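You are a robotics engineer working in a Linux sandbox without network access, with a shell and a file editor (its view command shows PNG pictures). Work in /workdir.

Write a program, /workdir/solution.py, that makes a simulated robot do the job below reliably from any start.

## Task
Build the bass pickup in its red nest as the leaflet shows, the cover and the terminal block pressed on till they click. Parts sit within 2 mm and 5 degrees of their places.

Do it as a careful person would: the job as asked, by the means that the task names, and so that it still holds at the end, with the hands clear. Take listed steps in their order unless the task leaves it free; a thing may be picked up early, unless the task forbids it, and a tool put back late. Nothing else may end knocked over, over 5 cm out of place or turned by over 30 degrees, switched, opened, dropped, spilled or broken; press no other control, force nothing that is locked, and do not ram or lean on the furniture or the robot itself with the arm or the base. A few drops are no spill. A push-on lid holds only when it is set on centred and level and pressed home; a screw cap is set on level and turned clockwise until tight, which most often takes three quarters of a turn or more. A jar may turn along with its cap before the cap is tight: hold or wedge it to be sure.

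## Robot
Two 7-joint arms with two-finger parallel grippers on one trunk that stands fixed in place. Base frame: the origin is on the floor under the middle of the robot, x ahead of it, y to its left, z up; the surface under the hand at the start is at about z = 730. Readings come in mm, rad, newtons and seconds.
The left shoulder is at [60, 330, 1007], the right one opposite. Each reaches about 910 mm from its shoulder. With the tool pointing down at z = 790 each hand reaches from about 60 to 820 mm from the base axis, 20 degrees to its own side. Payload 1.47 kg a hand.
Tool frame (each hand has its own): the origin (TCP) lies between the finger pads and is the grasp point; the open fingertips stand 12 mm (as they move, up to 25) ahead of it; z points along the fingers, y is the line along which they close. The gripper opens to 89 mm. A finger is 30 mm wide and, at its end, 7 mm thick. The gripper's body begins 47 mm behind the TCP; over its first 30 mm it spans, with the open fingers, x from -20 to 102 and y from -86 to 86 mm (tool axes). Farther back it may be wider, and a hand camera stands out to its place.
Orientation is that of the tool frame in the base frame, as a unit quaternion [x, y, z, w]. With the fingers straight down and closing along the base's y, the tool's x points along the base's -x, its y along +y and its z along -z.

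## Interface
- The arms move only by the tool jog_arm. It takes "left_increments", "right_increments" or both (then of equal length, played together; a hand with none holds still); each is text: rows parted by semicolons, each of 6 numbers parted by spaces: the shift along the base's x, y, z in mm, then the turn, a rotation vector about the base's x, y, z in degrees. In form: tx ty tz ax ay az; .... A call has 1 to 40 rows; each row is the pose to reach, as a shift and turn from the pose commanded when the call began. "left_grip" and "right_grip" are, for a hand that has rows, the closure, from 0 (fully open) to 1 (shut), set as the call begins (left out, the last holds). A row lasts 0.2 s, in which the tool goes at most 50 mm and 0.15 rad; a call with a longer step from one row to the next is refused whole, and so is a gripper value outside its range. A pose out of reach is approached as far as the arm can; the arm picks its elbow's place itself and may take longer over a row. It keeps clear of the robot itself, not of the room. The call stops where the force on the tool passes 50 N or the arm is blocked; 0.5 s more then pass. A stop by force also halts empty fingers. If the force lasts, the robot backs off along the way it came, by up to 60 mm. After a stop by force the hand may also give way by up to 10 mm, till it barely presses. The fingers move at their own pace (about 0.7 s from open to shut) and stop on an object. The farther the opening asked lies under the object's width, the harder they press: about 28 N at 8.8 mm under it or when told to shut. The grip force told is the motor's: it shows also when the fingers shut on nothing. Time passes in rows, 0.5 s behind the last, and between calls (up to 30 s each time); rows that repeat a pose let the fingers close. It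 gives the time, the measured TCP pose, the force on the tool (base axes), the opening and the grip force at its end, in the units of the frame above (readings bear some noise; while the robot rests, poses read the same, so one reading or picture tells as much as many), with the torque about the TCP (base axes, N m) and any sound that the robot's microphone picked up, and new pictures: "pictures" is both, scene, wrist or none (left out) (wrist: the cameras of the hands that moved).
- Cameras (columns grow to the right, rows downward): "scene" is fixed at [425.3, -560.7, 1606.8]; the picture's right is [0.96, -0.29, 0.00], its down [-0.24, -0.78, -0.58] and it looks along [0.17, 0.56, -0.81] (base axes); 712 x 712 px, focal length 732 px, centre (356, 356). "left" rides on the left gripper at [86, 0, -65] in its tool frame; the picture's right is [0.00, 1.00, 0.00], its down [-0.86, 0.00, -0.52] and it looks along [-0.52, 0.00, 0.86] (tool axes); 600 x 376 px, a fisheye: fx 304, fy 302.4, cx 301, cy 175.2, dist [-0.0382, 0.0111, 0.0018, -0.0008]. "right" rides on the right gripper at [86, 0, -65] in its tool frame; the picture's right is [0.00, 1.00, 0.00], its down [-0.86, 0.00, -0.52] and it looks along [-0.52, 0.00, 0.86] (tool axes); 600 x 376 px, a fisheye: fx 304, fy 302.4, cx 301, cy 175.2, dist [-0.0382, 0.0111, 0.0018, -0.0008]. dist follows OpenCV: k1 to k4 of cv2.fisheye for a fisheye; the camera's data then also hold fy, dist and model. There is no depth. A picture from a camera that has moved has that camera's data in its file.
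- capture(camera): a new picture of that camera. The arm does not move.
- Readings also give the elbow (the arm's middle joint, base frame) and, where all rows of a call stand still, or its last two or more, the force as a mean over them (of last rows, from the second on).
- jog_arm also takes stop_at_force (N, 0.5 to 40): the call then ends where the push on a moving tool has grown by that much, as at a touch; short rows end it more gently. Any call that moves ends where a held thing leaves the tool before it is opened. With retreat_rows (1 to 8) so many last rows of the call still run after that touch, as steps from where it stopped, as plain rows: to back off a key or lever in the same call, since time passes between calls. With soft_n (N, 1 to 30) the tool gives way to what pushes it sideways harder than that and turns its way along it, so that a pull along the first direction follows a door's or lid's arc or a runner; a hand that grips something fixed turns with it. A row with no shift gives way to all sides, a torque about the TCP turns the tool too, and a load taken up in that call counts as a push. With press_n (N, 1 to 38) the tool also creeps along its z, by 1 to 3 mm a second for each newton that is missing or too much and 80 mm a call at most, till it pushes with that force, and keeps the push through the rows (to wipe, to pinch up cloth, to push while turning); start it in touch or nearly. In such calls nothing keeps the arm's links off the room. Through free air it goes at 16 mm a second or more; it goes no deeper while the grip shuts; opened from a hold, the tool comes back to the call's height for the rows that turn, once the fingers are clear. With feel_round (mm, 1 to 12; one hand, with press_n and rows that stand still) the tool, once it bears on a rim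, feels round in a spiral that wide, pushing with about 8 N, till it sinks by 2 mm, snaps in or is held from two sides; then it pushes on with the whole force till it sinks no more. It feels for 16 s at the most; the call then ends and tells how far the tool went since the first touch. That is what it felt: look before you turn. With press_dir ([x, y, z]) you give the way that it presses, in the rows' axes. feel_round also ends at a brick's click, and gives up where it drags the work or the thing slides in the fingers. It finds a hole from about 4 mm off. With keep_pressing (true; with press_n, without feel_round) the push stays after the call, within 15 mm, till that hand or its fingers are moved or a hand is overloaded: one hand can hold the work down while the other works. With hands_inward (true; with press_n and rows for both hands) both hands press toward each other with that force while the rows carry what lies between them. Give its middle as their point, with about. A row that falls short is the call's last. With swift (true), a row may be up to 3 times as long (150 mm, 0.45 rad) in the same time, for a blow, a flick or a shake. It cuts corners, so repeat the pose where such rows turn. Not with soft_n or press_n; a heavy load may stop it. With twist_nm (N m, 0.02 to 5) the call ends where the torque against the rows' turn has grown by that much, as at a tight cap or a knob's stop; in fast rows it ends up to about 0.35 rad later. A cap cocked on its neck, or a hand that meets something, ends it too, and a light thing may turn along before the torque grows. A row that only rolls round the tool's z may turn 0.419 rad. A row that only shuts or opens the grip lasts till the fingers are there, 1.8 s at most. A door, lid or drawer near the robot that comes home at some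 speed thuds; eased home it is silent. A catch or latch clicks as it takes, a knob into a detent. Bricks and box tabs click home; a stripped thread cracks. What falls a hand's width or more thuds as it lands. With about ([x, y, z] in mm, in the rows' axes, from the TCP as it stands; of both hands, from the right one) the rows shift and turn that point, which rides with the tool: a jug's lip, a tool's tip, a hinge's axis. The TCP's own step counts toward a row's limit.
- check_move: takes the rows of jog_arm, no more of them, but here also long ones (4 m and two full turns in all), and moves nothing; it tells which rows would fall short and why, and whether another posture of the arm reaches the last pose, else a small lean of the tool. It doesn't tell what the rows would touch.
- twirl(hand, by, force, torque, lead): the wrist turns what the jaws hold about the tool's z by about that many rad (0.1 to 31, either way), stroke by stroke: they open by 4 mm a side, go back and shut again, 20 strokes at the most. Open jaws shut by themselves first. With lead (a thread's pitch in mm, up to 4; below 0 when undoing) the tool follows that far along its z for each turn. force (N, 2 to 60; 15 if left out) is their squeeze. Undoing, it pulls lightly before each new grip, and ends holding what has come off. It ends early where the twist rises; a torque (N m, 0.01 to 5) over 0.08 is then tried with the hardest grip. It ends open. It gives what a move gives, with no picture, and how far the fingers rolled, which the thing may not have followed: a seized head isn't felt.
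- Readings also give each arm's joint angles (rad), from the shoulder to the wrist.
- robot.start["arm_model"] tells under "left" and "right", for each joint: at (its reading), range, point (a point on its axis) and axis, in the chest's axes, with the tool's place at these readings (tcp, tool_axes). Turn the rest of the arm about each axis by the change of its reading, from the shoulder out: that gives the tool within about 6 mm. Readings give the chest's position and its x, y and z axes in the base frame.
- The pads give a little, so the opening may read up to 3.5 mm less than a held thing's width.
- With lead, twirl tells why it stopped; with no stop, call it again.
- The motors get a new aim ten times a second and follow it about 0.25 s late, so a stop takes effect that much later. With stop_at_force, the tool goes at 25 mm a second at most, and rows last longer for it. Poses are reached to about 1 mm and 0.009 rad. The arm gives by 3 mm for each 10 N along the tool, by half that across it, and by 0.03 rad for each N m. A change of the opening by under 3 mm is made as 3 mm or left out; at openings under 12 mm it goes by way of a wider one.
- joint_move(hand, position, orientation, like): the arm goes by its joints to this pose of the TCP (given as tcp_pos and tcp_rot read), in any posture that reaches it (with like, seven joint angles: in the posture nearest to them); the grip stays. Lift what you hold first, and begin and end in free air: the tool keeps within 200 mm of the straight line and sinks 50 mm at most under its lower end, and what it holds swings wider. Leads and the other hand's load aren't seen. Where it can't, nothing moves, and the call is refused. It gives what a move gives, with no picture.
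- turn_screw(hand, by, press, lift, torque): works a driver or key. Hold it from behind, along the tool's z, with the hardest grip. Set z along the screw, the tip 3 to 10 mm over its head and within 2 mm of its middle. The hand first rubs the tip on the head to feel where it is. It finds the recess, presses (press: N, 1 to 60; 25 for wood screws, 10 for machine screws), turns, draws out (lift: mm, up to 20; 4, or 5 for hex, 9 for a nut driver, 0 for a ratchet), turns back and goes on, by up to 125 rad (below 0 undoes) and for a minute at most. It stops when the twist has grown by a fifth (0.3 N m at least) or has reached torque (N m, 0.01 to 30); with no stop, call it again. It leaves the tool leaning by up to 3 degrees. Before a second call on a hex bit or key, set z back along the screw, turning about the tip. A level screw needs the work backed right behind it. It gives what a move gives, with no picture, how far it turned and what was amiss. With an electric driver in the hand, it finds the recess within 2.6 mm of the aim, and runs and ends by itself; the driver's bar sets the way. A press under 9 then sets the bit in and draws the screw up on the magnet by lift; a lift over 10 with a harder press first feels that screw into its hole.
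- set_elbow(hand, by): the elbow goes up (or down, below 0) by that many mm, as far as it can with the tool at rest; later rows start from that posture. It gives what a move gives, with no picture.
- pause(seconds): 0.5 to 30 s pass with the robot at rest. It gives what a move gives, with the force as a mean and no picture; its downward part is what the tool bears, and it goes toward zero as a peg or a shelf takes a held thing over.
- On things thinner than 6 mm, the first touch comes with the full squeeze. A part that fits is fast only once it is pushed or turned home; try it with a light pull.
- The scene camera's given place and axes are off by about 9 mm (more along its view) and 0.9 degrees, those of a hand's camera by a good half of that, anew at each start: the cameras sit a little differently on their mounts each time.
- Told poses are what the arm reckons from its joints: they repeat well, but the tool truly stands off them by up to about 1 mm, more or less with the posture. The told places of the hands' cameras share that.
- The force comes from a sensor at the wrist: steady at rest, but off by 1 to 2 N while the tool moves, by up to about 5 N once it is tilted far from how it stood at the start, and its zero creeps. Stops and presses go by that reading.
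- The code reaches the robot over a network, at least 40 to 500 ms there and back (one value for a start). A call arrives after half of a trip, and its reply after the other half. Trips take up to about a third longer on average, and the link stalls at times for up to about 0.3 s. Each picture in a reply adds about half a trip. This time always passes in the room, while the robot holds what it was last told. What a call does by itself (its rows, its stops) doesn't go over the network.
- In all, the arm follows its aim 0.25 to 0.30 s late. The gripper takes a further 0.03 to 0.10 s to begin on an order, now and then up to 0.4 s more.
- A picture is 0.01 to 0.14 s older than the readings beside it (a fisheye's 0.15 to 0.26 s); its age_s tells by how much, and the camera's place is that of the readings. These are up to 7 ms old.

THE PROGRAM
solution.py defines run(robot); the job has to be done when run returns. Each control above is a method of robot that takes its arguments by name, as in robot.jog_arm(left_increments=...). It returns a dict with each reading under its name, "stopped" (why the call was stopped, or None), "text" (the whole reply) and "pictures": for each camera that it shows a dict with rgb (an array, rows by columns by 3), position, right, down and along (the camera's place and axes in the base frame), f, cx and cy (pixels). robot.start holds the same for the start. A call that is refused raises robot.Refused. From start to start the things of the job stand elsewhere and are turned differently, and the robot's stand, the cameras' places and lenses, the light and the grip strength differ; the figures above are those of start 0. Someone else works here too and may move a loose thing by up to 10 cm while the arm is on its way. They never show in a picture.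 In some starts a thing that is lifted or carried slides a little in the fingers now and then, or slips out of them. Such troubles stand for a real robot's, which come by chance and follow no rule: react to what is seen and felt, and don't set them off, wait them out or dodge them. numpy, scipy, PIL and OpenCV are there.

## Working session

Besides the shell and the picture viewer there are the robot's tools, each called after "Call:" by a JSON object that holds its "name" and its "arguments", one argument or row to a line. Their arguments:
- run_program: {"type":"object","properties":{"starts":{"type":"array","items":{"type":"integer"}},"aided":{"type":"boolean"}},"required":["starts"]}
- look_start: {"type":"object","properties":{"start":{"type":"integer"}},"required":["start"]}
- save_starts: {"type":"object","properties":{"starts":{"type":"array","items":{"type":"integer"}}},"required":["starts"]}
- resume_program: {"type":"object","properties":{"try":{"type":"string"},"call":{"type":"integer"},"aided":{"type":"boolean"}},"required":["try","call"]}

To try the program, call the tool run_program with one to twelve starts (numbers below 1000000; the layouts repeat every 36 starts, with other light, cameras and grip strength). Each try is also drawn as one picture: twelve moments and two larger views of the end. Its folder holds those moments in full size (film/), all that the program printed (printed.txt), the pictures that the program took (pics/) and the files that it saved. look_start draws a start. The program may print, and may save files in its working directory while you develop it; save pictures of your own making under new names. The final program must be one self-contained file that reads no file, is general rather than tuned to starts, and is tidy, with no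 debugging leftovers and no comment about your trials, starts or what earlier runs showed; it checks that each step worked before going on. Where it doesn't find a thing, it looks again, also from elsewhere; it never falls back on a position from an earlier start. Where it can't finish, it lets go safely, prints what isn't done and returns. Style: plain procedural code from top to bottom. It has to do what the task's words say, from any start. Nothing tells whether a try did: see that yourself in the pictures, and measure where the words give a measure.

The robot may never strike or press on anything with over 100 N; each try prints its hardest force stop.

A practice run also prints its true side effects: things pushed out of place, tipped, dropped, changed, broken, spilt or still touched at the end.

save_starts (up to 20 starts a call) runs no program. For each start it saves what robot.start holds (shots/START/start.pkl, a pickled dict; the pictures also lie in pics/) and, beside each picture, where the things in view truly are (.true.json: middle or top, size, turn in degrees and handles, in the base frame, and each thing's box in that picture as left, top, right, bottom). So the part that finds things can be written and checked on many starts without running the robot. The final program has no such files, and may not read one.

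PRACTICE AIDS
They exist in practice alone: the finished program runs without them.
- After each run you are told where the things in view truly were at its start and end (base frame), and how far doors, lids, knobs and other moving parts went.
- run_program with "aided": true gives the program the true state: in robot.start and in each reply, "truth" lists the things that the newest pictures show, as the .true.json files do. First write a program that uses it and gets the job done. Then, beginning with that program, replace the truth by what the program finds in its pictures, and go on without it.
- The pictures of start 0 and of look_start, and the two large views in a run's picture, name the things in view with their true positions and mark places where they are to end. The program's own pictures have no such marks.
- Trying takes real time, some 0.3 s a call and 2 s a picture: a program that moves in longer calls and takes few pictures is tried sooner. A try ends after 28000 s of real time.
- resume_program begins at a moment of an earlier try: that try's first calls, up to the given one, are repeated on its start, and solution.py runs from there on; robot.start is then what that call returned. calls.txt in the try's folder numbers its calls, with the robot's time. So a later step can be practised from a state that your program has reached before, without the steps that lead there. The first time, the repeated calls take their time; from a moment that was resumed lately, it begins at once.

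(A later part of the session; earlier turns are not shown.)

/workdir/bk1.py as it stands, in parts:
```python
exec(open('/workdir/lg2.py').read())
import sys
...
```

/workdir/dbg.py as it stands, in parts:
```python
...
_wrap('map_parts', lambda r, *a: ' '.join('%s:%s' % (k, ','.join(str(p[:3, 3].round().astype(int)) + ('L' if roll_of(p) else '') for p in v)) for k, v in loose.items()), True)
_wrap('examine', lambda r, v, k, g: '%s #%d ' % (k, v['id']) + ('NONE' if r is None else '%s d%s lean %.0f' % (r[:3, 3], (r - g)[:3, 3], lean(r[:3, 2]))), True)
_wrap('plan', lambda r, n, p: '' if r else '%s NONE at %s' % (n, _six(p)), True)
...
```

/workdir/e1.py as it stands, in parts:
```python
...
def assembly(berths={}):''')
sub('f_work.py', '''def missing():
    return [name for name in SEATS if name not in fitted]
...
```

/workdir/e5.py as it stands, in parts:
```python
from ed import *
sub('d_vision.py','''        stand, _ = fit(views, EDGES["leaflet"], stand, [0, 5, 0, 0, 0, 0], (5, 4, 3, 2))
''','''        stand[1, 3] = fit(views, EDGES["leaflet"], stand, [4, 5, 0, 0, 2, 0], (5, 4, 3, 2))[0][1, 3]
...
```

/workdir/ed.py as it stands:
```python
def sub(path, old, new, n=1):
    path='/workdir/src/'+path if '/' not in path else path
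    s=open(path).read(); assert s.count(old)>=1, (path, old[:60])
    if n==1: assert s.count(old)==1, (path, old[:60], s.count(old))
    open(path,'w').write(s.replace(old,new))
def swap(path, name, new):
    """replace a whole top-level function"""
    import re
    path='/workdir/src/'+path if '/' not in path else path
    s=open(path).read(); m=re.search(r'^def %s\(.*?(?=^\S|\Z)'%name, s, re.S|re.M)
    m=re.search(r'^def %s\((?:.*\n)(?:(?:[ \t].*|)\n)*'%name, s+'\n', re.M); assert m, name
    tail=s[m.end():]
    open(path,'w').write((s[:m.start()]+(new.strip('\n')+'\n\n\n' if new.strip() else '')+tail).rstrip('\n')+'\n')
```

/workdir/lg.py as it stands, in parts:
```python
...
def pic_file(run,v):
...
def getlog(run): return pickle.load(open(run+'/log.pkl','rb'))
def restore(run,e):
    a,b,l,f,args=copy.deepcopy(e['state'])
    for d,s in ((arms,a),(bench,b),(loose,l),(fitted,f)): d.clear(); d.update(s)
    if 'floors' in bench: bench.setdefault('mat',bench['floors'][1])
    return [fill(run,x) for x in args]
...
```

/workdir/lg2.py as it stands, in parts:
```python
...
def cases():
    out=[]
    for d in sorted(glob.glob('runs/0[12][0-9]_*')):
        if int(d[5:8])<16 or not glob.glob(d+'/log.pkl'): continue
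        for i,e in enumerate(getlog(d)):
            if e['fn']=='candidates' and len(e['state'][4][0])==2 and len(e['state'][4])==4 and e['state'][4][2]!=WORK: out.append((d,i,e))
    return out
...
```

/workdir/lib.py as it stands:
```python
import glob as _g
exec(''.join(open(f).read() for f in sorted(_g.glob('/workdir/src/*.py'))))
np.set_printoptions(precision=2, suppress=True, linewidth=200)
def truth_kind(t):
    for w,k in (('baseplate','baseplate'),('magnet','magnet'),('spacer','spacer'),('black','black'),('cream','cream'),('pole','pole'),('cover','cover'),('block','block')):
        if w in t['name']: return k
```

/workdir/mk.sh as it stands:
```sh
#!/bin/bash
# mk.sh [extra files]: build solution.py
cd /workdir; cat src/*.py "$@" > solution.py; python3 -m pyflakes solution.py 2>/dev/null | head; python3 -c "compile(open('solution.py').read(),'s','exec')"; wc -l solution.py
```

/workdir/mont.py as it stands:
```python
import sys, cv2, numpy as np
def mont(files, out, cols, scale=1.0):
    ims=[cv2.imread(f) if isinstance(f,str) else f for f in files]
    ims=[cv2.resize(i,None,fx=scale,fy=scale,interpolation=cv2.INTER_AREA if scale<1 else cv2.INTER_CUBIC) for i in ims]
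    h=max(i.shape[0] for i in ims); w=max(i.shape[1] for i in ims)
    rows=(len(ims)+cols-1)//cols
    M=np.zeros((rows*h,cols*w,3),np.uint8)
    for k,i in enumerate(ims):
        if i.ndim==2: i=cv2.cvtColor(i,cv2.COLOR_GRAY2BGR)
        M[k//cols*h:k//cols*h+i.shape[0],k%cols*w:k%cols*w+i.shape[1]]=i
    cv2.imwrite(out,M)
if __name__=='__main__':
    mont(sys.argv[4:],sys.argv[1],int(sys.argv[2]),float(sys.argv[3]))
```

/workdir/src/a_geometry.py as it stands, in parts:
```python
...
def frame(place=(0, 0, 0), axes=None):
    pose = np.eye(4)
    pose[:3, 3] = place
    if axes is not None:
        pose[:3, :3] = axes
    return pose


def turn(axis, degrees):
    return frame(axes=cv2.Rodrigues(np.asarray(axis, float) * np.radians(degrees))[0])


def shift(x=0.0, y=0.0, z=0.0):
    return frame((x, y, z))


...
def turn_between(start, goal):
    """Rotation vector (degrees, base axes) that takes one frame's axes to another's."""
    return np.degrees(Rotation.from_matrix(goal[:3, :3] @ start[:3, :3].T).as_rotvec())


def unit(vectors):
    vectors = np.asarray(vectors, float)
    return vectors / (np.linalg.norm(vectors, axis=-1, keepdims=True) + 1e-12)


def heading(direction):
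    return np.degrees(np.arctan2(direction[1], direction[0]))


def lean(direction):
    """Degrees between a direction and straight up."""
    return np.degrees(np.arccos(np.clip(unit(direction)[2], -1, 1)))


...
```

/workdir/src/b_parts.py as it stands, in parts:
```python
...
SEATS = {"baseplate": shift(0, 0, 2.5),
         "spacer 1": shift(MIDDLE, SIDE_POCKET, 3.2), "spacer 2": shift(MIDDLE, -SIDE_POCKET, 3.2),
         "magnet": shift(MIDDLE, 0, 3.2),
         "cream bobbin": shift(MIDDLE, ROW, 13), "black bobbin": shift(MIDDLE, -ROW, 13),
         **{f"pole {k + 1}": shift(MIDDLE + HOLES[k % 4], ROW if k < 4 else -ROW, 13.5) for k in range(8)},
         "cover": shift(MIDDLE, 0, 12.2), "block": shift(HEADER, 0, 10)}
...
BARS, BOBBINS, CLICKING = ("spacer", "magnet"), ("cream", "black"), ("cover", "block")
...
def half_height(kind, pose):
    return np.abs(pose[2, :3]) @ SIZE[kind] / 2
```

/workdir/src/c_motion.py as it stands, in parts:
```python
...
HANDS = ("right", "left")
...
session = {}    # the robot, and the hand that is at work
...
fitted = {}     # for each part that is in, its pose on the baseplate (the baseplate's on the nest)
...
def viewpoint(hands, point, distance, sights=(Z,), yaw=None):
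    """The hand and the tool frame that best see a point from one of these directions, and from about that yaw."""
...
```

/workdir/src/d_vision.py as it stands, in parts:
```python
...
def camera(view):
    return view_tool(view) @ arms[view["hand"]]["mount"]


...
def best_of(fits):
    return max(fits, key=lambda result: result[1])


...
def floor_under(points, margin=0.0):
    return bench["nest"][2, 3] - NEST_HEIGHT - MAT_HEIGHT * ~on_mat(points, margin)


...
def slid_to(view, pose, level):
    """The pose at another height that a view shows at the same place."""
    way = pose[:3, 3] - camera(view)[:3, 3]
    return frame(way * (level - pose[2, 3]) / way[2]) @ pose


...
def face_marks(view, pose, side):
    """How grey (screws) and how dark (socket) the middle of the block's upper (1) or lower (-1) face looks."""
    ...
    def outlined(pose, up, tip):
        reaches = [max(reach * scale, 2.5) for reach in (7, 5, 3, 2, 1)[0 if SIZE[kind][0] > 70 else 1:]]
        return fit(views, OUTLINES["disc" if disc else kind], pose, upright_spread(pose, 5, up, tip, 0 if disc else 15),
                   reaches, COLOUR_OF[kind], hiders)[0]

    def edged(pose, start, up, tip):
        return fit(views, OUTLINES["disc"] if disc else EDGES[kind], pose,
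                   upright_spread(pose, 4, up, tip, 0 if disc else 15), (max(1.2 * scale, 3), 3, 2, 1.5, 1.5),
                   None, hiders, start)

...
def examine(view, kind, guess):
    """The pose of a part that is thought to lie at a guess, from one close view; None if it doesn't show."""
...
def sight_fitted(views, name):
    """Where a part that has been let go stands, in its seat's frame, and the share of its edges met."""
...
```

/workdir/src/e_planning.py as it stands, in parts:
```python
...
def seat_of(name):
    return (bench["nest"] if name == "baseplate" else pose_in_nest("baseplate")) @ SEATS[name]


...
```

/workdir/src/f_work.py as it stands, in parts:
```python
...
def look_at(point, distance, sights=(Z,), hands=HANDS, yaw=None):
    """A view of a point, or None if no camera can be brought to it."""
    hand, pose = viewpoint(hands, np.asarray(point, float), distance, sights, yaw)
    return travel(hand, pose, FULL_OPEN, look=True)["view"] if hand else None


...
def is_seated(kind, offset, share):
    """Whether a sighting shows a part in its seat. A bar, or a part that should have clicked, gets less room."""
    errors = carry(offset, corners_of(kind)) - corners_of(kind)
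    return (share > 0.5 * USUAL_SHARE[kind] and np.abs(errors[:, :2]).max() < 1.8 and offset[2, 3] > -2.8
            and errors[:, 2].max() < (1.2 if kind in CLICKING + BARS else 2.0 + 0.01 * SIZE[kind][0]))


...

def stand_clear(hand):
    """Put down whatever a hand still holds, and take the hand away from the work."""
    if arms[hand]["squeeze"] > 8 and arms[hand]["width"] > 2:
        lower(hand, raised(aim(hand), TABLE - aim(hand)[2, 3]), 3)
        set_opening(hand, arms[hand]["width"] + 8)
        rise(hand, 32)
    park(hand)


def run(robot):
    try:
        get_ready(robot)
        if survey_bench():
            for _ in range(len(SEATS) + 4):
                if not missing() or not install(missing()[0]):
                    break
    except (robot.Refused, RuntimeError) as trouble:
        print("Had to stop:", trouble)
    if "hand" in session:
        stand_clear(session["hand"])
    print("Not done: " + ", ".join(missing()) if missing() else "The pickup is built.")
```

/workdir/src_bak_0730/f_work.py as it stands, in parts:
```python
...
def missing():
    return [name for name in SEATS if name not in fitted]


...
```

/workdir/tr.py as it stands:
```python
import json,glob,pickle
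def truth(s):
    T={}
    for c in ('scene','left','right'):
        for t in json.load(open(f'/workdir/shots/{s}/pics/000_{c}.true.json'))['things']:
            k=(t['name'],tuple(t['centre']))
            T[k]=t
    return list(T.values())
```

```bash
cd /workdir && cat dv.py | head -20; cat > bk2.py <<'E'
exec(open('/workdir/lg2.py').read())
import sys,time
def new_refine_block(views, rough, outlined, edged):
    view, (x, y, _) = views[0], rough[:3, 3]
    floors = {float(floor_under(np.array([x + dx, y + dy, 0]))) for dx in (-12, 12) for dy in (-12, 12)}
    fits = {}
    for roll in (0, 90):
        ways = [slid_to(view, frame(rough[:3, 3]) @ turn(Z, heading(rough[:3, 1]) + spin) @ turn(Y, roll),
                        floor + half_height("block", turn(Y, roll))) for floor in floors for spin in (0, 45, 90, 135)]
        fits[roll] = best_of(edged(way, outlined(way, 0.5, 0), 0.7, 0.3) for way in ways)
    beside = [fits[0][0] @ shift(across) for across in (-4.5, 4.5)]
    fits[0] = best_of([fits[0], *(edged(way, way, 0.7, 0.3) for way in beside)])
    grey, dark = face_marks(view, fits[0][0], 1)
    INFO.append((round(fits[0][1],2),round(fits[90][1],2),round(float(grey),2),round(float(dark),2)))
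    if fits[0][1] > 0.7 * fits[90][1] and (grey > 0.2 or dark > 0.5):
        return fits[0][0] @ turn(Y, 0 if grey > 0.2 and dark < 0.75 else 180), fits[0][1]
    pose, share = fits[90]
    toward = unit(camera(view)[:3, 3] - pose[:3, 3]) @ pose[:3, 2]
    screws = face_marks(view, pose, np.sign(toward))[0] > 0.08 if abs(toward) > 0.42 else None
    backward = pose[:3, 2] @ rough[:3, 2] < 0 if screws is None else screws != (toward > 0)
    return (pose @ turn(X, 180) if backward else pose), share
old=refine_block
part=int(sys.argv[1]); n=0
for k,d in enumerate(sorted(glob.glob('/workdir/runs/04[45]_*')+glob.glob('/workdir/runs/03[4-9]_*'))):
    if k%2!=part or not glob.glob(d+'/log.pkl'): continue
    for e in getlog(d):
        if e['fn']=='examine' and e['state'][4][1]=='block':
            try: a=restore(d,e)
            except Exception as x: print('skip',d,x); continue
            refine_block=old; r0=examine(*a)
            INFO=[]; refine_block=new_refine_block; r1=examine(*a); n+=1
            if (r0 is None)!=(r1 is None) or (r0 is not None and (abs(lean(r0[:3,2])-lean(r1[:3,2]))>20 or np.linalg.norm((r0-r1)[:3,3])>0.7 or (lean(r0[:3,2])>45 and r0[:3,2]@r1[:3,2]<0.9))):
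                f=lambda r: 'None' if r is None else '%s lean %.0f'%(r[:3,3].round(1),lean(r[:3,2]))
                print(d[-13:],e['call'],pic_file(d,e['state'][4][0])[-13:],'guess %.0f'%lean(a[2][:3,2]),f(r0),'->',f(r1),INFO,flush=True)
print('cases',n)
E
(OMP_NUM_THREADS=1 timeout 400 python3 bk2.py 0 > v/bk0.txt 2>&1 &  OMP_NUM_THREADS=1 timeout 400 python3 bk2.py 1 > v/bk1.txt 2>&1; wait); cat v/bk0.txt v/bk1.txt
```

```text
exec(open('/workdir/lib.py').read())
import pickle,glob,time
from mont import mont
RUNS=sorted(glob.glob('/workdir/runs/00[89]_*'))
def load(run):
    D=pickle.load(open(run+'/data.pkl','rb'))
    for v in D: v['light']=(v['rgb'].astype(np.float32)/255)**2.2
    return D
def crop(v,point,mm,size=200,gam=0.8,cam=None):
    C=v['told']@MOUNT if cam is None else cam; p=carry(inverse(C),point); uv=to_pixels(v,p); s=size/(2*mm*304/np.linalg.norm(p))
    M=np.array([[-1/s,0,uv[0]+size/2/s],[0,-1/s,uv[1]+size/2/s]])
    im=cv2.warpAffine(v['rgb'],M,(size,size),flags=cv2.INTER_CUBIC|cv2.WARP_INVERSE_MAP)
    return ((im/255)**gam*255).astype(np.uint8)[...,::-1].copy()
def setup(D,verbose=True):
    for h in HANDS: arms[h]={'biases':[],'offset':np.zeros(3),'mount':MOUNT,'tint':mat_tint([v for v in D if v['hand']==h and v['tag']=='survey'])}
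    N={}; S={}
    n0=rough_nest([v for v in D if v['tag']=='survey'])
    for h in HANDS:
        V=[v for v in D if v['hand']==h and v['tag'] in('survey','nest')]
        N[h],S[h]=calibrate(h,V,n0)
045_start1034 381 433_right.png guess 0 [580.1   0.2 746.2] lean 90 -> [579.3   0.5 747.3] lean 0 [(0.57, 0.44, 0.47, -0.01)]
045_start1034 430 484_right.png guess 0 [580.    0.  746.2] lean 90 -> [579.    0.3 747.4] lean 0 [(0.57, 0.47, 0.48, 0.03)]
045_start1034 454 509_right.png guess 0 [579.8   0.4 746.2] lean 90 -> [578.9   0.4 747.4] lean 180 [(0.68, 0.44, 0.02, 0.74)]
cases 109
cases 100
```

```bash
cd /workdir && python3 - <<'E'
from ed import *
sub('d_vision.py','''        fits[roll] = best_of(edged(way, outlined(way, 0.5, 0), 0.7, 0.3) for way in ways)
    grey, dark''','''        fits[roll] = best_of(edged(way, outlined(way, 0.5, 0), 0.7, 0.3) for way in ways)
    beside = [fits[0][0] @ shift(across) for across in (-4.5, 4.5)]    # the screws or the socket can pass for a rim
    fits[0] = best_of([fits[0], *(edged(way, way, 0.7, 0.3) for way in beside)])
    grey, dark''')
E
grep -n "def sight_fitted" -A40 src/d_vision.py; grep -n "def aligned" -A14 src/d_vision.py; grep -n "def sight_seat" -A26 src/d_vision.py; awk '/install spacer 1/{f=1} /install magnet/{f=0} f' runs/045_start1034/log.txt | cut -c1-170 | head -100
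```

```text
710:def sight_fitted(views, name):
711-    """Where a part that has been let go stands, in its seat's frame, and the share of its edges met."""
712-    kind, seat, hiders = kind_of(name), seat_of(name), moved(frame(), assembly(), -0.4)
713-    views = [aligned(view, name) for view in views]
714-    model = OUTLINES["disc"] if kind == "pole" else EDGES[kind]
715-    spread = {"pole": [0.3, 0.3, 5, 0, 0, 0], "spacer": [4, 2, 3, 1, 3, 3],
716-              "magnet": [4, 2, 3, 8, 3, 3]}.get(kind, [0.7, 0.7, 4, 1, 3, 1])
717-    starts = [raised(seat, height) for height in np.arange(0, ENTRY[kind] + 1, 2.0)]
718-    if kind in BARS:
719-        starts = [fit(views, OUTLINES[kind], start, spread, (18, 10, 5, 3), COLOUR_OF[kind], hiders)[0]
720-                  for start in starts]
721-    pose, share = best_of(fit(views, model, seat, spread, (4, 3, 2, 1.5, 1.5), None, hiders, start) for start in starts)
722-    share *= min(max(colour_share(view, kind, pose) for view in views) / 0.4, 1)
723-    return inverse(seat) @ pose @ turn(X, 45 * (kind == "spacer" and is_tipped(views[0], pose))), share
697:def aligned(view, name):
698-    """A view with its camera's place mended so that it shows a part's seat where that is known to be."""
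699-    mend = seat_of(name) @ inverse(sight_seat(view, name, moved(seat_of(name), SOLIDS[kind_of(name)], 1.0)))
700-    return {**view, "told": frame(-arms[view["hand"]]["offset"]) @ mend @ view_tool(view)}
701-
702-
703-def is_tipped(view, pose):
704-    """Whether a view along a spacer shows it broader than its top, as one that is tipped about its length is."""
705-    strips = np.array([[(x, side * 4.4, 2) for x in range(-24, 25, 3)] for side in (1, -1)])
706-    pixels = to_pixels(view, carry(inverse(camera(view)) @ pose, strips))
707-    return sample(colour_map(view, WOOD), pixels).mean(1).max() > 0.79
708-
709-
710-def sight_fitted(views, name):
711-    """Where a part that has been let go stands, in its seat's frame, and the share of its edges met."""
662:def sight_seat(view, name, hiders):
663-    """A part's seat as a view shows it, measured on the part that guides it."""
664-    mend, _ = sight_assembly(view, hiders)
665-    if name == "baseplate":
666-        return mend @ seat_of(name)
667-    guide = "baseplate" if kind_of(name) != "pole" else "cream bobbin" if SEATS[name][1, 3] > 0 else "black bobbin"
668-    pose, _ = fit([view], EDGES[kind_of(guide)], mend @ pose_in_nest(guide), [0.3, 0.3, 0.2, 0.05, 0.05, 0.2],
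669-                  (2, 1.5, 1.5), hiders=hiders + moved(mend, assembly(), -0.4))
670-    return pose @ (SEATS[name] if guide == "baseplate" else inverse(SEATS[guide]) @ SEATS[name])
671-
672-
673-def sight_held(view, kind, grasped):
674-    """A held part's pose in the tool's frame, and the share of its edges met. It may have slid since it was grasped."""
675-    spread = {"pole": [2, 0.4, 0.5, 0.2, 0.5, 0], "block": [1, 0.4, 0.7, 0.2, 0.5, 1]}.get(
676-        kind, [1, 0.4, 0.5, 1, 0.5, 1] if kind in BARS else [2, 0.4, 1.5, 0.7, 1.5, 1])
677-    pads = shift(z=fingertip(view["width"]) - 3)
678-
679-    def slid(x, z, angle):
680-        prior = view_tool(view) @ pads @ shift(x, 0, z) @ turn(Y, angle) @ inverse(pads) @ grasped
681-        if kind in BARS:
682-            colour = COLOUR_OF[kind] + " orange"
683-            prior, _ = fit([view], EDGES[kind], prior, [4, 0, 0.4, 0, 1, 0], (18, 10, 6, 3), colour)
684-        pose, share = fit([view], EDGES[kind], prior, spread, (6, 4, 3, 2, 1.5, 1.5)[2 * (kind in BARS):])
685-        return inverse(view_tool(view)) @ pose, share
686-
687-    pose, share = slid(0, 0, 0)
688-    if kind not in BARS and share < 0.8 * USUAL_SHARE[kind]:
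 149.5 c45 install spacer 1 True ==========
 153.3 c46 examine spacer #46 [707.11 365.55 751.21] d[1.57 1.14 0.  ] lean 0
 158.7 c48 lower touch left [ 0.19 -0.15  8.2 ] F [-0.1  0.1  1.1]
 160.0 c49 feel_top 0.2
 165.3 c52 lower free left [ 0.39 -0.02  0.59] F [ 0.1 -0.1  0.2]
 166.6 c53 set_opening shut to 5.5
 168.3 c54 take spacer left tilt -0 cost 1.2 drop 1.0 open 16 seat True w 5.5 
 171.9 c55 sight_held spacer #55 [ 0.89  0.08  0.07 -0.05 -0.35 -0.17] 0.45
 171.9 c55 sight_held spacer #55 [ 0.89  0.08  0.07 -0.05 -0.35 -0.17] 0.45
 171.9 c55 sight_seat    d[-1.56 -0.41 -0.3   0.4  -0.41  0.33] err [-1.   -0.21 12.76  0.18 -0.91 -0.44]
 173.8 c56 sight_held spacer #56 [ 1.03  0.13  0.22 -0.04 -0.92 -0.25] 0.46
 173.8 c56 sight_seat    d[-1.49 -0.41 -0.06  0.14 -0.2   0.36] err [ 0.11 -0.28  4.97 -0.3  -0.88 -0.06]
 177.4 c58 lower touch left [0.15 0.06 1.91] F [-0.6  0.2  0.2]
 188.8 c59    ! it sank and bears again, or is held from two sides {'l went since the first touch': [1.2, 0.3, -0.5]} F [-0.2 -0.1  1.2] w 5.5
 188.8 c59 feel_in spacer 2 True [1.45 0.36 0.67] drop 1.0
 198.3 c63 sight_seat    d[-1.12  0.25  0.38 -0.42 -0.21  0.44]
 198.3 c63 sight_seat    d[-1.39  0.03  0.17  0.2  -0.49  0.5 ]
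 198.3 c63 sight_fitted spacer 2 #63 [-0.17  0.33  0.06  0.36 -0.51  0.7 ] 0.55
 198.3 c63 install spacer 2 True ==========
 203.1 c64 examine magnet #64 [677.87 266.67 751.21] d[1.25 0.81 0.  ] lean 0
 208.4 c66 lower touch left [-0.06 -0.42  8.1 ] F [-0.1  0.5  0.6]
 209.7 c67 feel_top 0.1
 215.1 c70 lower free left [0.14 0.36 0.34] F [-0.3  0.2  0.3]
 216.6 c71 set_opening shut to 12.0
 218.3 c72 take magnet left tilt -0 cost 0.4 drop 0.1 open 22 seat True w 12.0 
 221.2 c73 sight_held magnet #73 [ 0.75 -0.12  0.14  0.04 -0.79  0.34] 0.50
 221.2 c73 sight_held magnet #73 [ 0.75 -0.12  0.14  0.04 -0.79  0.34] 0.50
 221.2 c73 sight_seat    d[-1.54  0.29  0.52 -0.29 -0.16  0.26] err [-0.45  0.5  11.81 -0.49 -1.03  0.15]
 223.2 c74 sight_held magnet #74 [-0.26 -0.1  -0.08 -0.    0.05  0.42] 0.50
 223.2 c74 sight_seat    d[-1.5   0.59  0.35 -0.4  -0.24  0.21] err [-0.68  0.42  5.27 -0.16  0.54 -0.13]
 226.6 c76 lower touch left [-0.04 -0.32  2.59] F [-0.1  0.1 -0.4]
 236.4 c77    ! it sank and bears again, or is held from two sides {'l went since the first touch': [-0.4, -0.9, 0.1]} F [-0.1  1.2  1.1] w 12.0
 236.4 c77 feel_in magnet True [-0.44 -1.52 -0.03] drop 0.1
 246.4 c81 sight_seat    d[-0.85 -0.51  0.52  0.47 -0.24  0.45]
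 246.4 c81 sight_seat    d[-0.68 -0.11  0.73  0.33 -0.32  0.47]
 246.4 c81 sight_fitted magnet #81 [ 0.58  0.47 -0.16  3.43  0.26 -0.39] 0.62
 246.4 c81 sight_seat    d[-0.85 -0.51  0.52  0.47 -0.24  0.45]
```

```bash
cd /workdir && awk '/install magnet/{f=1} /install cream/{f=0} f' runs/045_start1034/log.txt | grep -v "sight_seat" | cut -c1-170 | head -100; grep -n "def sight_assembly" -A20 src/d_vision.py
```

```text
 246.4 c81 install magnet True ==========
 249.0 c82 examine spacer #82 NONE
 264.3 c85 judge spacer [682.01  79.99 769.62  28.75  29.21  86.76] 0.85
 264.3 c85 search_near spacer True [682.01  79.99 769.62  28.75  29.21  86.76]
 270.7 c87 lower touch left [-0.12 -0.7   7.99] F [-0.1  0.   1.2]
 272.0 c88 feel_top -0.0
 277.8 c91 lower free left [ 0.39  0.3  -0.55] F [ 0.1 -0.2  0.5]
 279.6 c92 set_opening shut to 62.0
 281.3 c93 take spacer left tilt -0 cost 2.5 drop 0.0 open 72 seat False w 62.0 
 285.6 c94 sight_held spacer #94 [ 0.    0.39  0.85  0.   -0.14 -0.07] 0.24
 289.4 c96 lower touch left [-0.74 -0.44  5.41] F [0.2 0.  0.6]
 294.5 c99 set_down spacer True
 298.2 c100 examine spacer #100 [579.63   1.3  743.21] d[0.26 1.76 0.  ] lean 0
 303.8 c102 lower touch left [ 0.14 -0.06  7.1 ] F [0.  0.4 0.6]
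 305.1 c103 feel_top -0.9
 310.4 c106 lower free left [-0.03 -0.66 -0.01] F [ 0.3 -0.3  0.5]
 311.7 c107 set_opening shut to 6.5
 313.5 c108 take spacer left tilt -0 cost 1.2 drop 1.0 open 16 seat True w 6.5 
 315.5 c109 sight_held spacer #109 [-1.56  0.09 -0.02 -0.1  -0.09 -0.23] 0.48
 319.5 c111 lower touch left [0.37 0.24 2.58] F [0.1 0.2 0.7]
 328.4 c116 set_down spacer True
 332.7 c117 examine spacer #117 [578.84  -7.   751.21] d[-1.58 -7.35  8.  ] lean 0
 337.2 c118 examine spacer #118 [584.69  -0.53 751.21] d[5.86 6.47 0.  ] lean 0
 339.1 c119 examine spacer #119 [584.98   0.06 751.21] d[0.29 0.59 0.  ] lean 0
 345.5 c121 lower free left [ 0.1  -0.32 -0.3 ] F [0.  0.4 0.5]
 346.8 c122 feel_top NONE
 348.7 c123 take spacer left tilt -0 cost 1.2 drop 1.0 open 16 seat True w 0.0 FAILED
 360.8 c126 judge spacer [582.13   0.51 743.21   0.     0.    -0.05] 1.25
 360.8 c126 search_near spacer True [582.13   0.51 743.21   0.     0.    -0.05]
 365.6 c127 examine spacer #127 [581.31   0.34 743.21] d[-0.82 -0.17  0.  ] lean 0
 371.1 c129 lower touch left [ 0.22 -0.2   6.9 ] F [0.2 0.4 0.5]
 372.4 c130 feel_top -1.1
 377.8 c133 lower free left [0.29 0.1  0.49] F [0.2 0.2 0.4]
 379.1 c134 set_opening shut to 6.5
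 380.8 c135 take spacer left tilt -0 cost 1.2 drop 1.0 open 16 seat True w 6.5 
 382.8 c136 sight_held spacer #136 [ 2.18  0.09  0.1   0.06  0.11 -0.02] 0.62
 387.0 c138 lower touch left [0.4  0.   2.78] F [-0.2  0.   0.4]
 395.2 c143 set_down spacer True
 399.4 c144 examine spacer #144 [578.63  -0.24 743.21] d[-1.76 -0.25  0.  ] lean 90
 405.3 c146 lower touch left [-0.13  0.28  7.  ] F [0.  0.  0.5]
 406.6 c147 feel_top -1.0
 412.1 c150 lower free left [ 0.27  0.07 -0.05] F [0.1 0.  0.2]
 414.0 c151 set_opening shut to 62.0
 415.7 c152 take spacer left tilt -0 cost 2.5 drop 0.0 open 72 seat False w 62.0 
 419.1 c153 sight_held spacer #153 [ 0.7  -0.36  0.22  0.02 -0.06  0.08] 0.16
 423.2 c155 lower touch left [ 0.39 -0.13  3.52] F [0.1 0.2 0.8]
 428.3 c158 set_down spacer True
 433.5 c159 examine spacer #159 [580.69   4.2  743.21] d[0.22 4.33 0.  ] lean 0
 435.2 c160 examine spacer #160 [580.74   5.53 743.21] d[0.05 1.33 0.  ] lean 0
 440.5 c162 lower touch left [-0.31  0.31  7.9 ] F [ 0.4 -0.2  1.1]
 441.8 c163 feel_top -0.1
 447.3 c166 lower free left [-0.13 -0.29  0.79] F [0.2 0.3 0.1]
 448.6 c167 set_opening shut to 5.5
 450.4 c168 take spacer left tilt -0 cost 1.2 drop 1.0 open 16 seat True w 5.5 
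 454.7 c169 sight_held spacer #169 [ 1.52  0.04  0.16 -0.03 -0.43 -0.23] 0.56
 454.7 c169 sight_held spacer #169 [ 1.52  0.04  0.16 -0.03 -0.43 -0.23] 0.56
 456.6 c170 sight_held spacer #170 [ 1.45  0.15  0.23 -0.06 -0.31 -0.4 ] 0.60
 460.3 c172 lower free left [0.5  0.16 1.74] F [ 0.3 -0.1  2.8]
 477.4 c173    !  {'l went since the first touch': [-0.8, 1.1, -0.4]} F [ 0.9 -0.6  4. ] w 5.5
 477.4 c173 feel_in spacer 2 True [-0.6   1.06  0.9 ] drop 1.0
 487.3 c177 sight_fitted spacer 2 #177 [-0.35 -0.1  -1.1   0.27 -0.04  0.68] 0.48
 487.3 c177 install spacer 2 True ==========
 491.5 c178 examine cream #178 [829.12 417.88 746.71] d[3.87 0.95 0.  ] lean 0
 497.1 c181 lower free left [-0.08  0.1  -0.32] F [-0.1 -0.5  0.2]
 498.7 c182 set_opening shut to 22.0
 500.9 c183    ! the held thing left the tool  F [-0.1 -0.1  0. ] w 0.0
 500.9 c183 take cream left tilt 26 cost 13.5 drop 0.0 open 42 seat False w 0.0 
 500.9 c183 set_down cream False
 515.1 c187 judge cream [827.92 416.42 746.71   0.     0.    61.29] 0.77
 515.1 c187 search_near cream True [827.92 416.42 746.71   0.     0.    61.29]
 520.4 c188 examine cream #188 [827.98 416.32 746.71] d[ 0.06 -0.1   0.  ] lean 0
 526.3 c191 lower free left [-0.17  0.53 -0.02] F [-0.1  0.2  0. ]
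 527.6 c192 set_opening shut to 22.0
 529.3 c193 take cream left tilt 26 cost 6.9 drop 0.0 open 32 seat True w 22.0 
 536.4 c194 sight_held cream #194 [-0.35  0.06 -0.02 -0.05 -0.42  0.08] 0.94
 536.4 c194 sight_held cream #194 [-0.35  0.06 -0.02 -0.05 -0.42  0.08] 0.94
 538.4 c195 sight_held cream #195 [-0.35  0.07 -0.01 -0.04 -0.46  0.07] 0.94
 543.6 c197 lower free left [-0.11  0.2   1.19] F [ 0.3 -0.1  2. ]
 543.6 c197 feel_in cream bobbin True [-0.11  0.2  -0.31] drop 0.0
 548.9 c200 sight_fitted cream bobbin #200 [ 0.07 -0.14 -0.26 -0.02 -0.75 -0.  ] 0.93
648:def sight_assembly(view, hiders):
649-    """What a view adds to the known place of the nest and all in it, as a frame to put in front of their poses."""
650-    pieces = [EDGES["nest"]]
651-    for name in fitted:
652-        if kind_of(name) != "pole":
653-            pose, model = inverse(bench["nest"]) @ pose_in_nest(name), EDGES[kind_of(name)].copy()
654-            model[:, :3] = carry(pose, model[:, :3])
655-            model[:, 3:12] = (model[:, 3:12].reshape(-1, 3) @ pose[:3, :3].T).reshape(-1, 9)
656-            pieces.append(model)
657-    nest, share = fit([view], np.vstack(pieces), bench["nest"], [2, 2, 2, 0.4, 0.4, 0.6], (7, 5, 3, 2, 1.5),
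658-                      hiders=hiders + moved(frame(), assembly(), -0.4))
659-    return nest @ inverse(bench["nest"]), share
660-
661-
662-def sight_seat(view, name, hiders):
663-    """A part's seat as a view shows it, measured on the part that guides it."""
664-    mend, _ = sight_assembly(view, hiders)
665-    if name == "baseplate":
666-        return mend @ seat_of(name)
667-    guide = "baseplate" if kind_of(name) != "pole" else "cream bobbin" if SEATS[name][1, 3] > 0 else "black bobbin"
668-    pose, _ = fit([view], EDGES[kind_of(guide)], mend @ pose_in_nest(guide), [0.3, 0.3, 0.2, 0.05, 0.05, 0.2],
```

```bash
cd /workdir && cp -r src src_bak_1525 && python3 - <<'E'
from ed import *
sub('f_work.py','''def stand_clear(hand):''','''def look_over():
    """Look at the finished pickup. A cover or block that shows in its seat from neither side isn't done."""
    for name in CLICKING:
        views = (look_at(seat_of(name)[:3, 3], 140, [Z + side * 0.4 * Y]) for side in (-1, 1))
        if not any(view and is_seated(name, *sight_fitted([view], name)) for view in views):
            del fitted[name]


def stand_clear(hand):''')
sub('f_work.py','''                    break
    except (robot.Refused''','''                    break
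        if not missing():
            look_over()
    except (robot.Refused''')
E
tail -32 src/f_work.py; awk 'length>120' src/*.py; ./mk.sh dbg.py
cat > lo1.py <<'E'
# can a camera be brought to the finished pickup?
exec(open('/workdir/lg2.py').read())
for d in sorted(glob.glob('/workdir/runs/04[45]_*'))[::3]:
    e=[e for e in getlog(d) if e['fn']=='sight_seat'][-1]; a=restore(d,e); fitted['block']=SEATS['block']; session['hand']=e['hand']
    print(d[-9:], [(n,s,viewpoint(HANDS,seat_of(n)[:3,3],140,[Z+s*0.4*Y])[0]) for n in CLICKING for s in (-1,1)], _ if False else '')
    v=a[0]; o,s=sight_fitted([v],'cover'); print('   cover in the last view', o[:3,3].round(2), turn_between(frame(),o).round(2), round(s,2), is_seated('cover',o,s))
E
python3 lo1.py
```

```text
def look_over():
    """Look at the finished pickup. A cover or block that shows in its seat from neither side isn't done."""
    for name in CLICKING:
        views = (look_at(seat_of(name)[:3, 3], 140, [Z + side * 0.4 * Y]) for side in (-1, 1))
        if not any(view and is_seated(name, *sight_fitted([view], name)) for view in views):
            del fitted[name]


def stand_clear(hand):
    """Put down whatever a hand still holds, and take the hand away from the work."""
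    if arms[hand]["squeeze"] > 8 and arms[hand]["width"] > 2:
        lower(hand, raised(aim(hand), TABLE - aim(hand)[2, 3]), 3)
        set_opening(hand, arms[hand]["width"] + 8)
        rise(hand, 32)
    park(hand)


def run(robot):
    try:
        get_ready(robot)
        if survey_bench():
            for _ in range(len(SEATS) + 4):
                if not missing() or not install(missing()[0]):
                    break
        if not missing():
            look_over()
    except (robot.Refused, RuntimeError) as trouble:
        print("Had to stop:", trouble)
    if "hand" in session:
        stand_clear(session["hand"])
    print("Not done: " + ", ".join(missing()) if missing() else "The pickup is built.")
2243 solution.py
start1020 [('cover', -1, 'right'), ('cover', 1, 'right'), ('block', -1, 'right'), ('block', 1, 'right')] 
   cover in the last view [-0.07  0.64 -0.95] [ 0.26 -0.    0.26] 0.59 True
start1023 [('cover', -1, 'left'), ('cover', 1, 'left'), ('block', -1, 'left'), ('block', 1, 'left')] 
   cover in the last view [-0.38  0.04 11.59] [-0.06 -4.65 -0.1 ] 0.61 False
start1026 [('cover', -1, 'left'), ('cover', 1, 'right'), ('block', -1, 'right'), ('block', 1, 'right')] 
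   cover in the last view [ 0.26  0.15 -0.2 ] [0.15 0.08 0.71] 0.45 True
start1029 [('cover', -1, 'right'), ('cover', 1, 'right'), ('block', -1, 'right'), ('block', 1, 'right')] 
   cover in the last view [ 0.12  0.09 -1.86] [-0.05 -0.42 -0.16] 0.59 True
start1030 [('cover', -1, 'right'), ('cover', 1, 'right'), ('block', -1, 'right'), ('block', 1, 'right')] 
   cover in the last view [-0.11 -0.13 -0.74] [-0.14  0.31  0.09] 0.85 True
start1033 [('cover', -1, 'left'), ('cover', 1, 'right'), ('block', -1, 'right'), ('block', 1, 'right')] 
   cover in the last view [-1.04  0.76  0.82] [ 0.34  0.62 -0.2 ] 0.56 False
start1036 [('cover', -1, 'right'), ('cover', 1, 'right'), ('block', -1, 'right'), ('block', 1, 'right')] 
   cover in the last view [-0.56  0.45 -0.84] [-0.4   0.03 -0.01] 0.61 True
start1039 [('cover', -1, 'right'), ('cover', 1, 'right'), ('block', -1, 'right'), ('block', 1, 'right')] 
   cover in the last view [-0.69  0.12  0.06] [-0.22  0.17  0.08] 0.52 True
```

```bash
cd /workdir && python3 - <<'E'
from ed import *
swap('f_work.py','look_over','''def look_over():
    """Look at the finished pickup from both ends. A cover or block that doesn't show in its seat isn't done."""
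    middle = np.mean([seat_of(name)[:3, 3] for name in CLICKING], 0)
    views = [view for view in (look_at(middle, 160, [Z + side * 0.5 * Y]) for side in (-1, 1)) if view]
    for name in CLICKING:
        if views and not is_seated(name, *sight_fitted(views, name)):
            del fitted[name]
''')
E
grep -n "def look_over" -A12 src/f_work.py; awk 'length>120' src/*.py; ./mk.sh dbg.py
```

```text
455:def look_over():
456-    """Look at the finished pickup from both ends. A cover or block that doesn't show in its seat isn't done."""
457-    middle = np.mean([seat_of(name)[:3, 3] for name in CLICKING], 0)
458-    views = [view for view in (look_at(middle, 160, [Z + side * 0.5 * Y]) for side in (-1, 1)) if view]
459-    for name in CLICKING:
460-        if views and not is_seated(name, *sight_fitted(views, name)):
461-            del fitted[name]
462-
463-
464-def stand_clear(hand):
465-    """Put down whatever a hand still holds, and take the hand away from the work."""
466-    if arms[hand]["squeeze"] > 8 and arms[hand]["width"] > 2:
467-        lower(hand, raised(aim(hand), TABLE - aim(hand)[2, 3]), 3)
2244 solution.py
```

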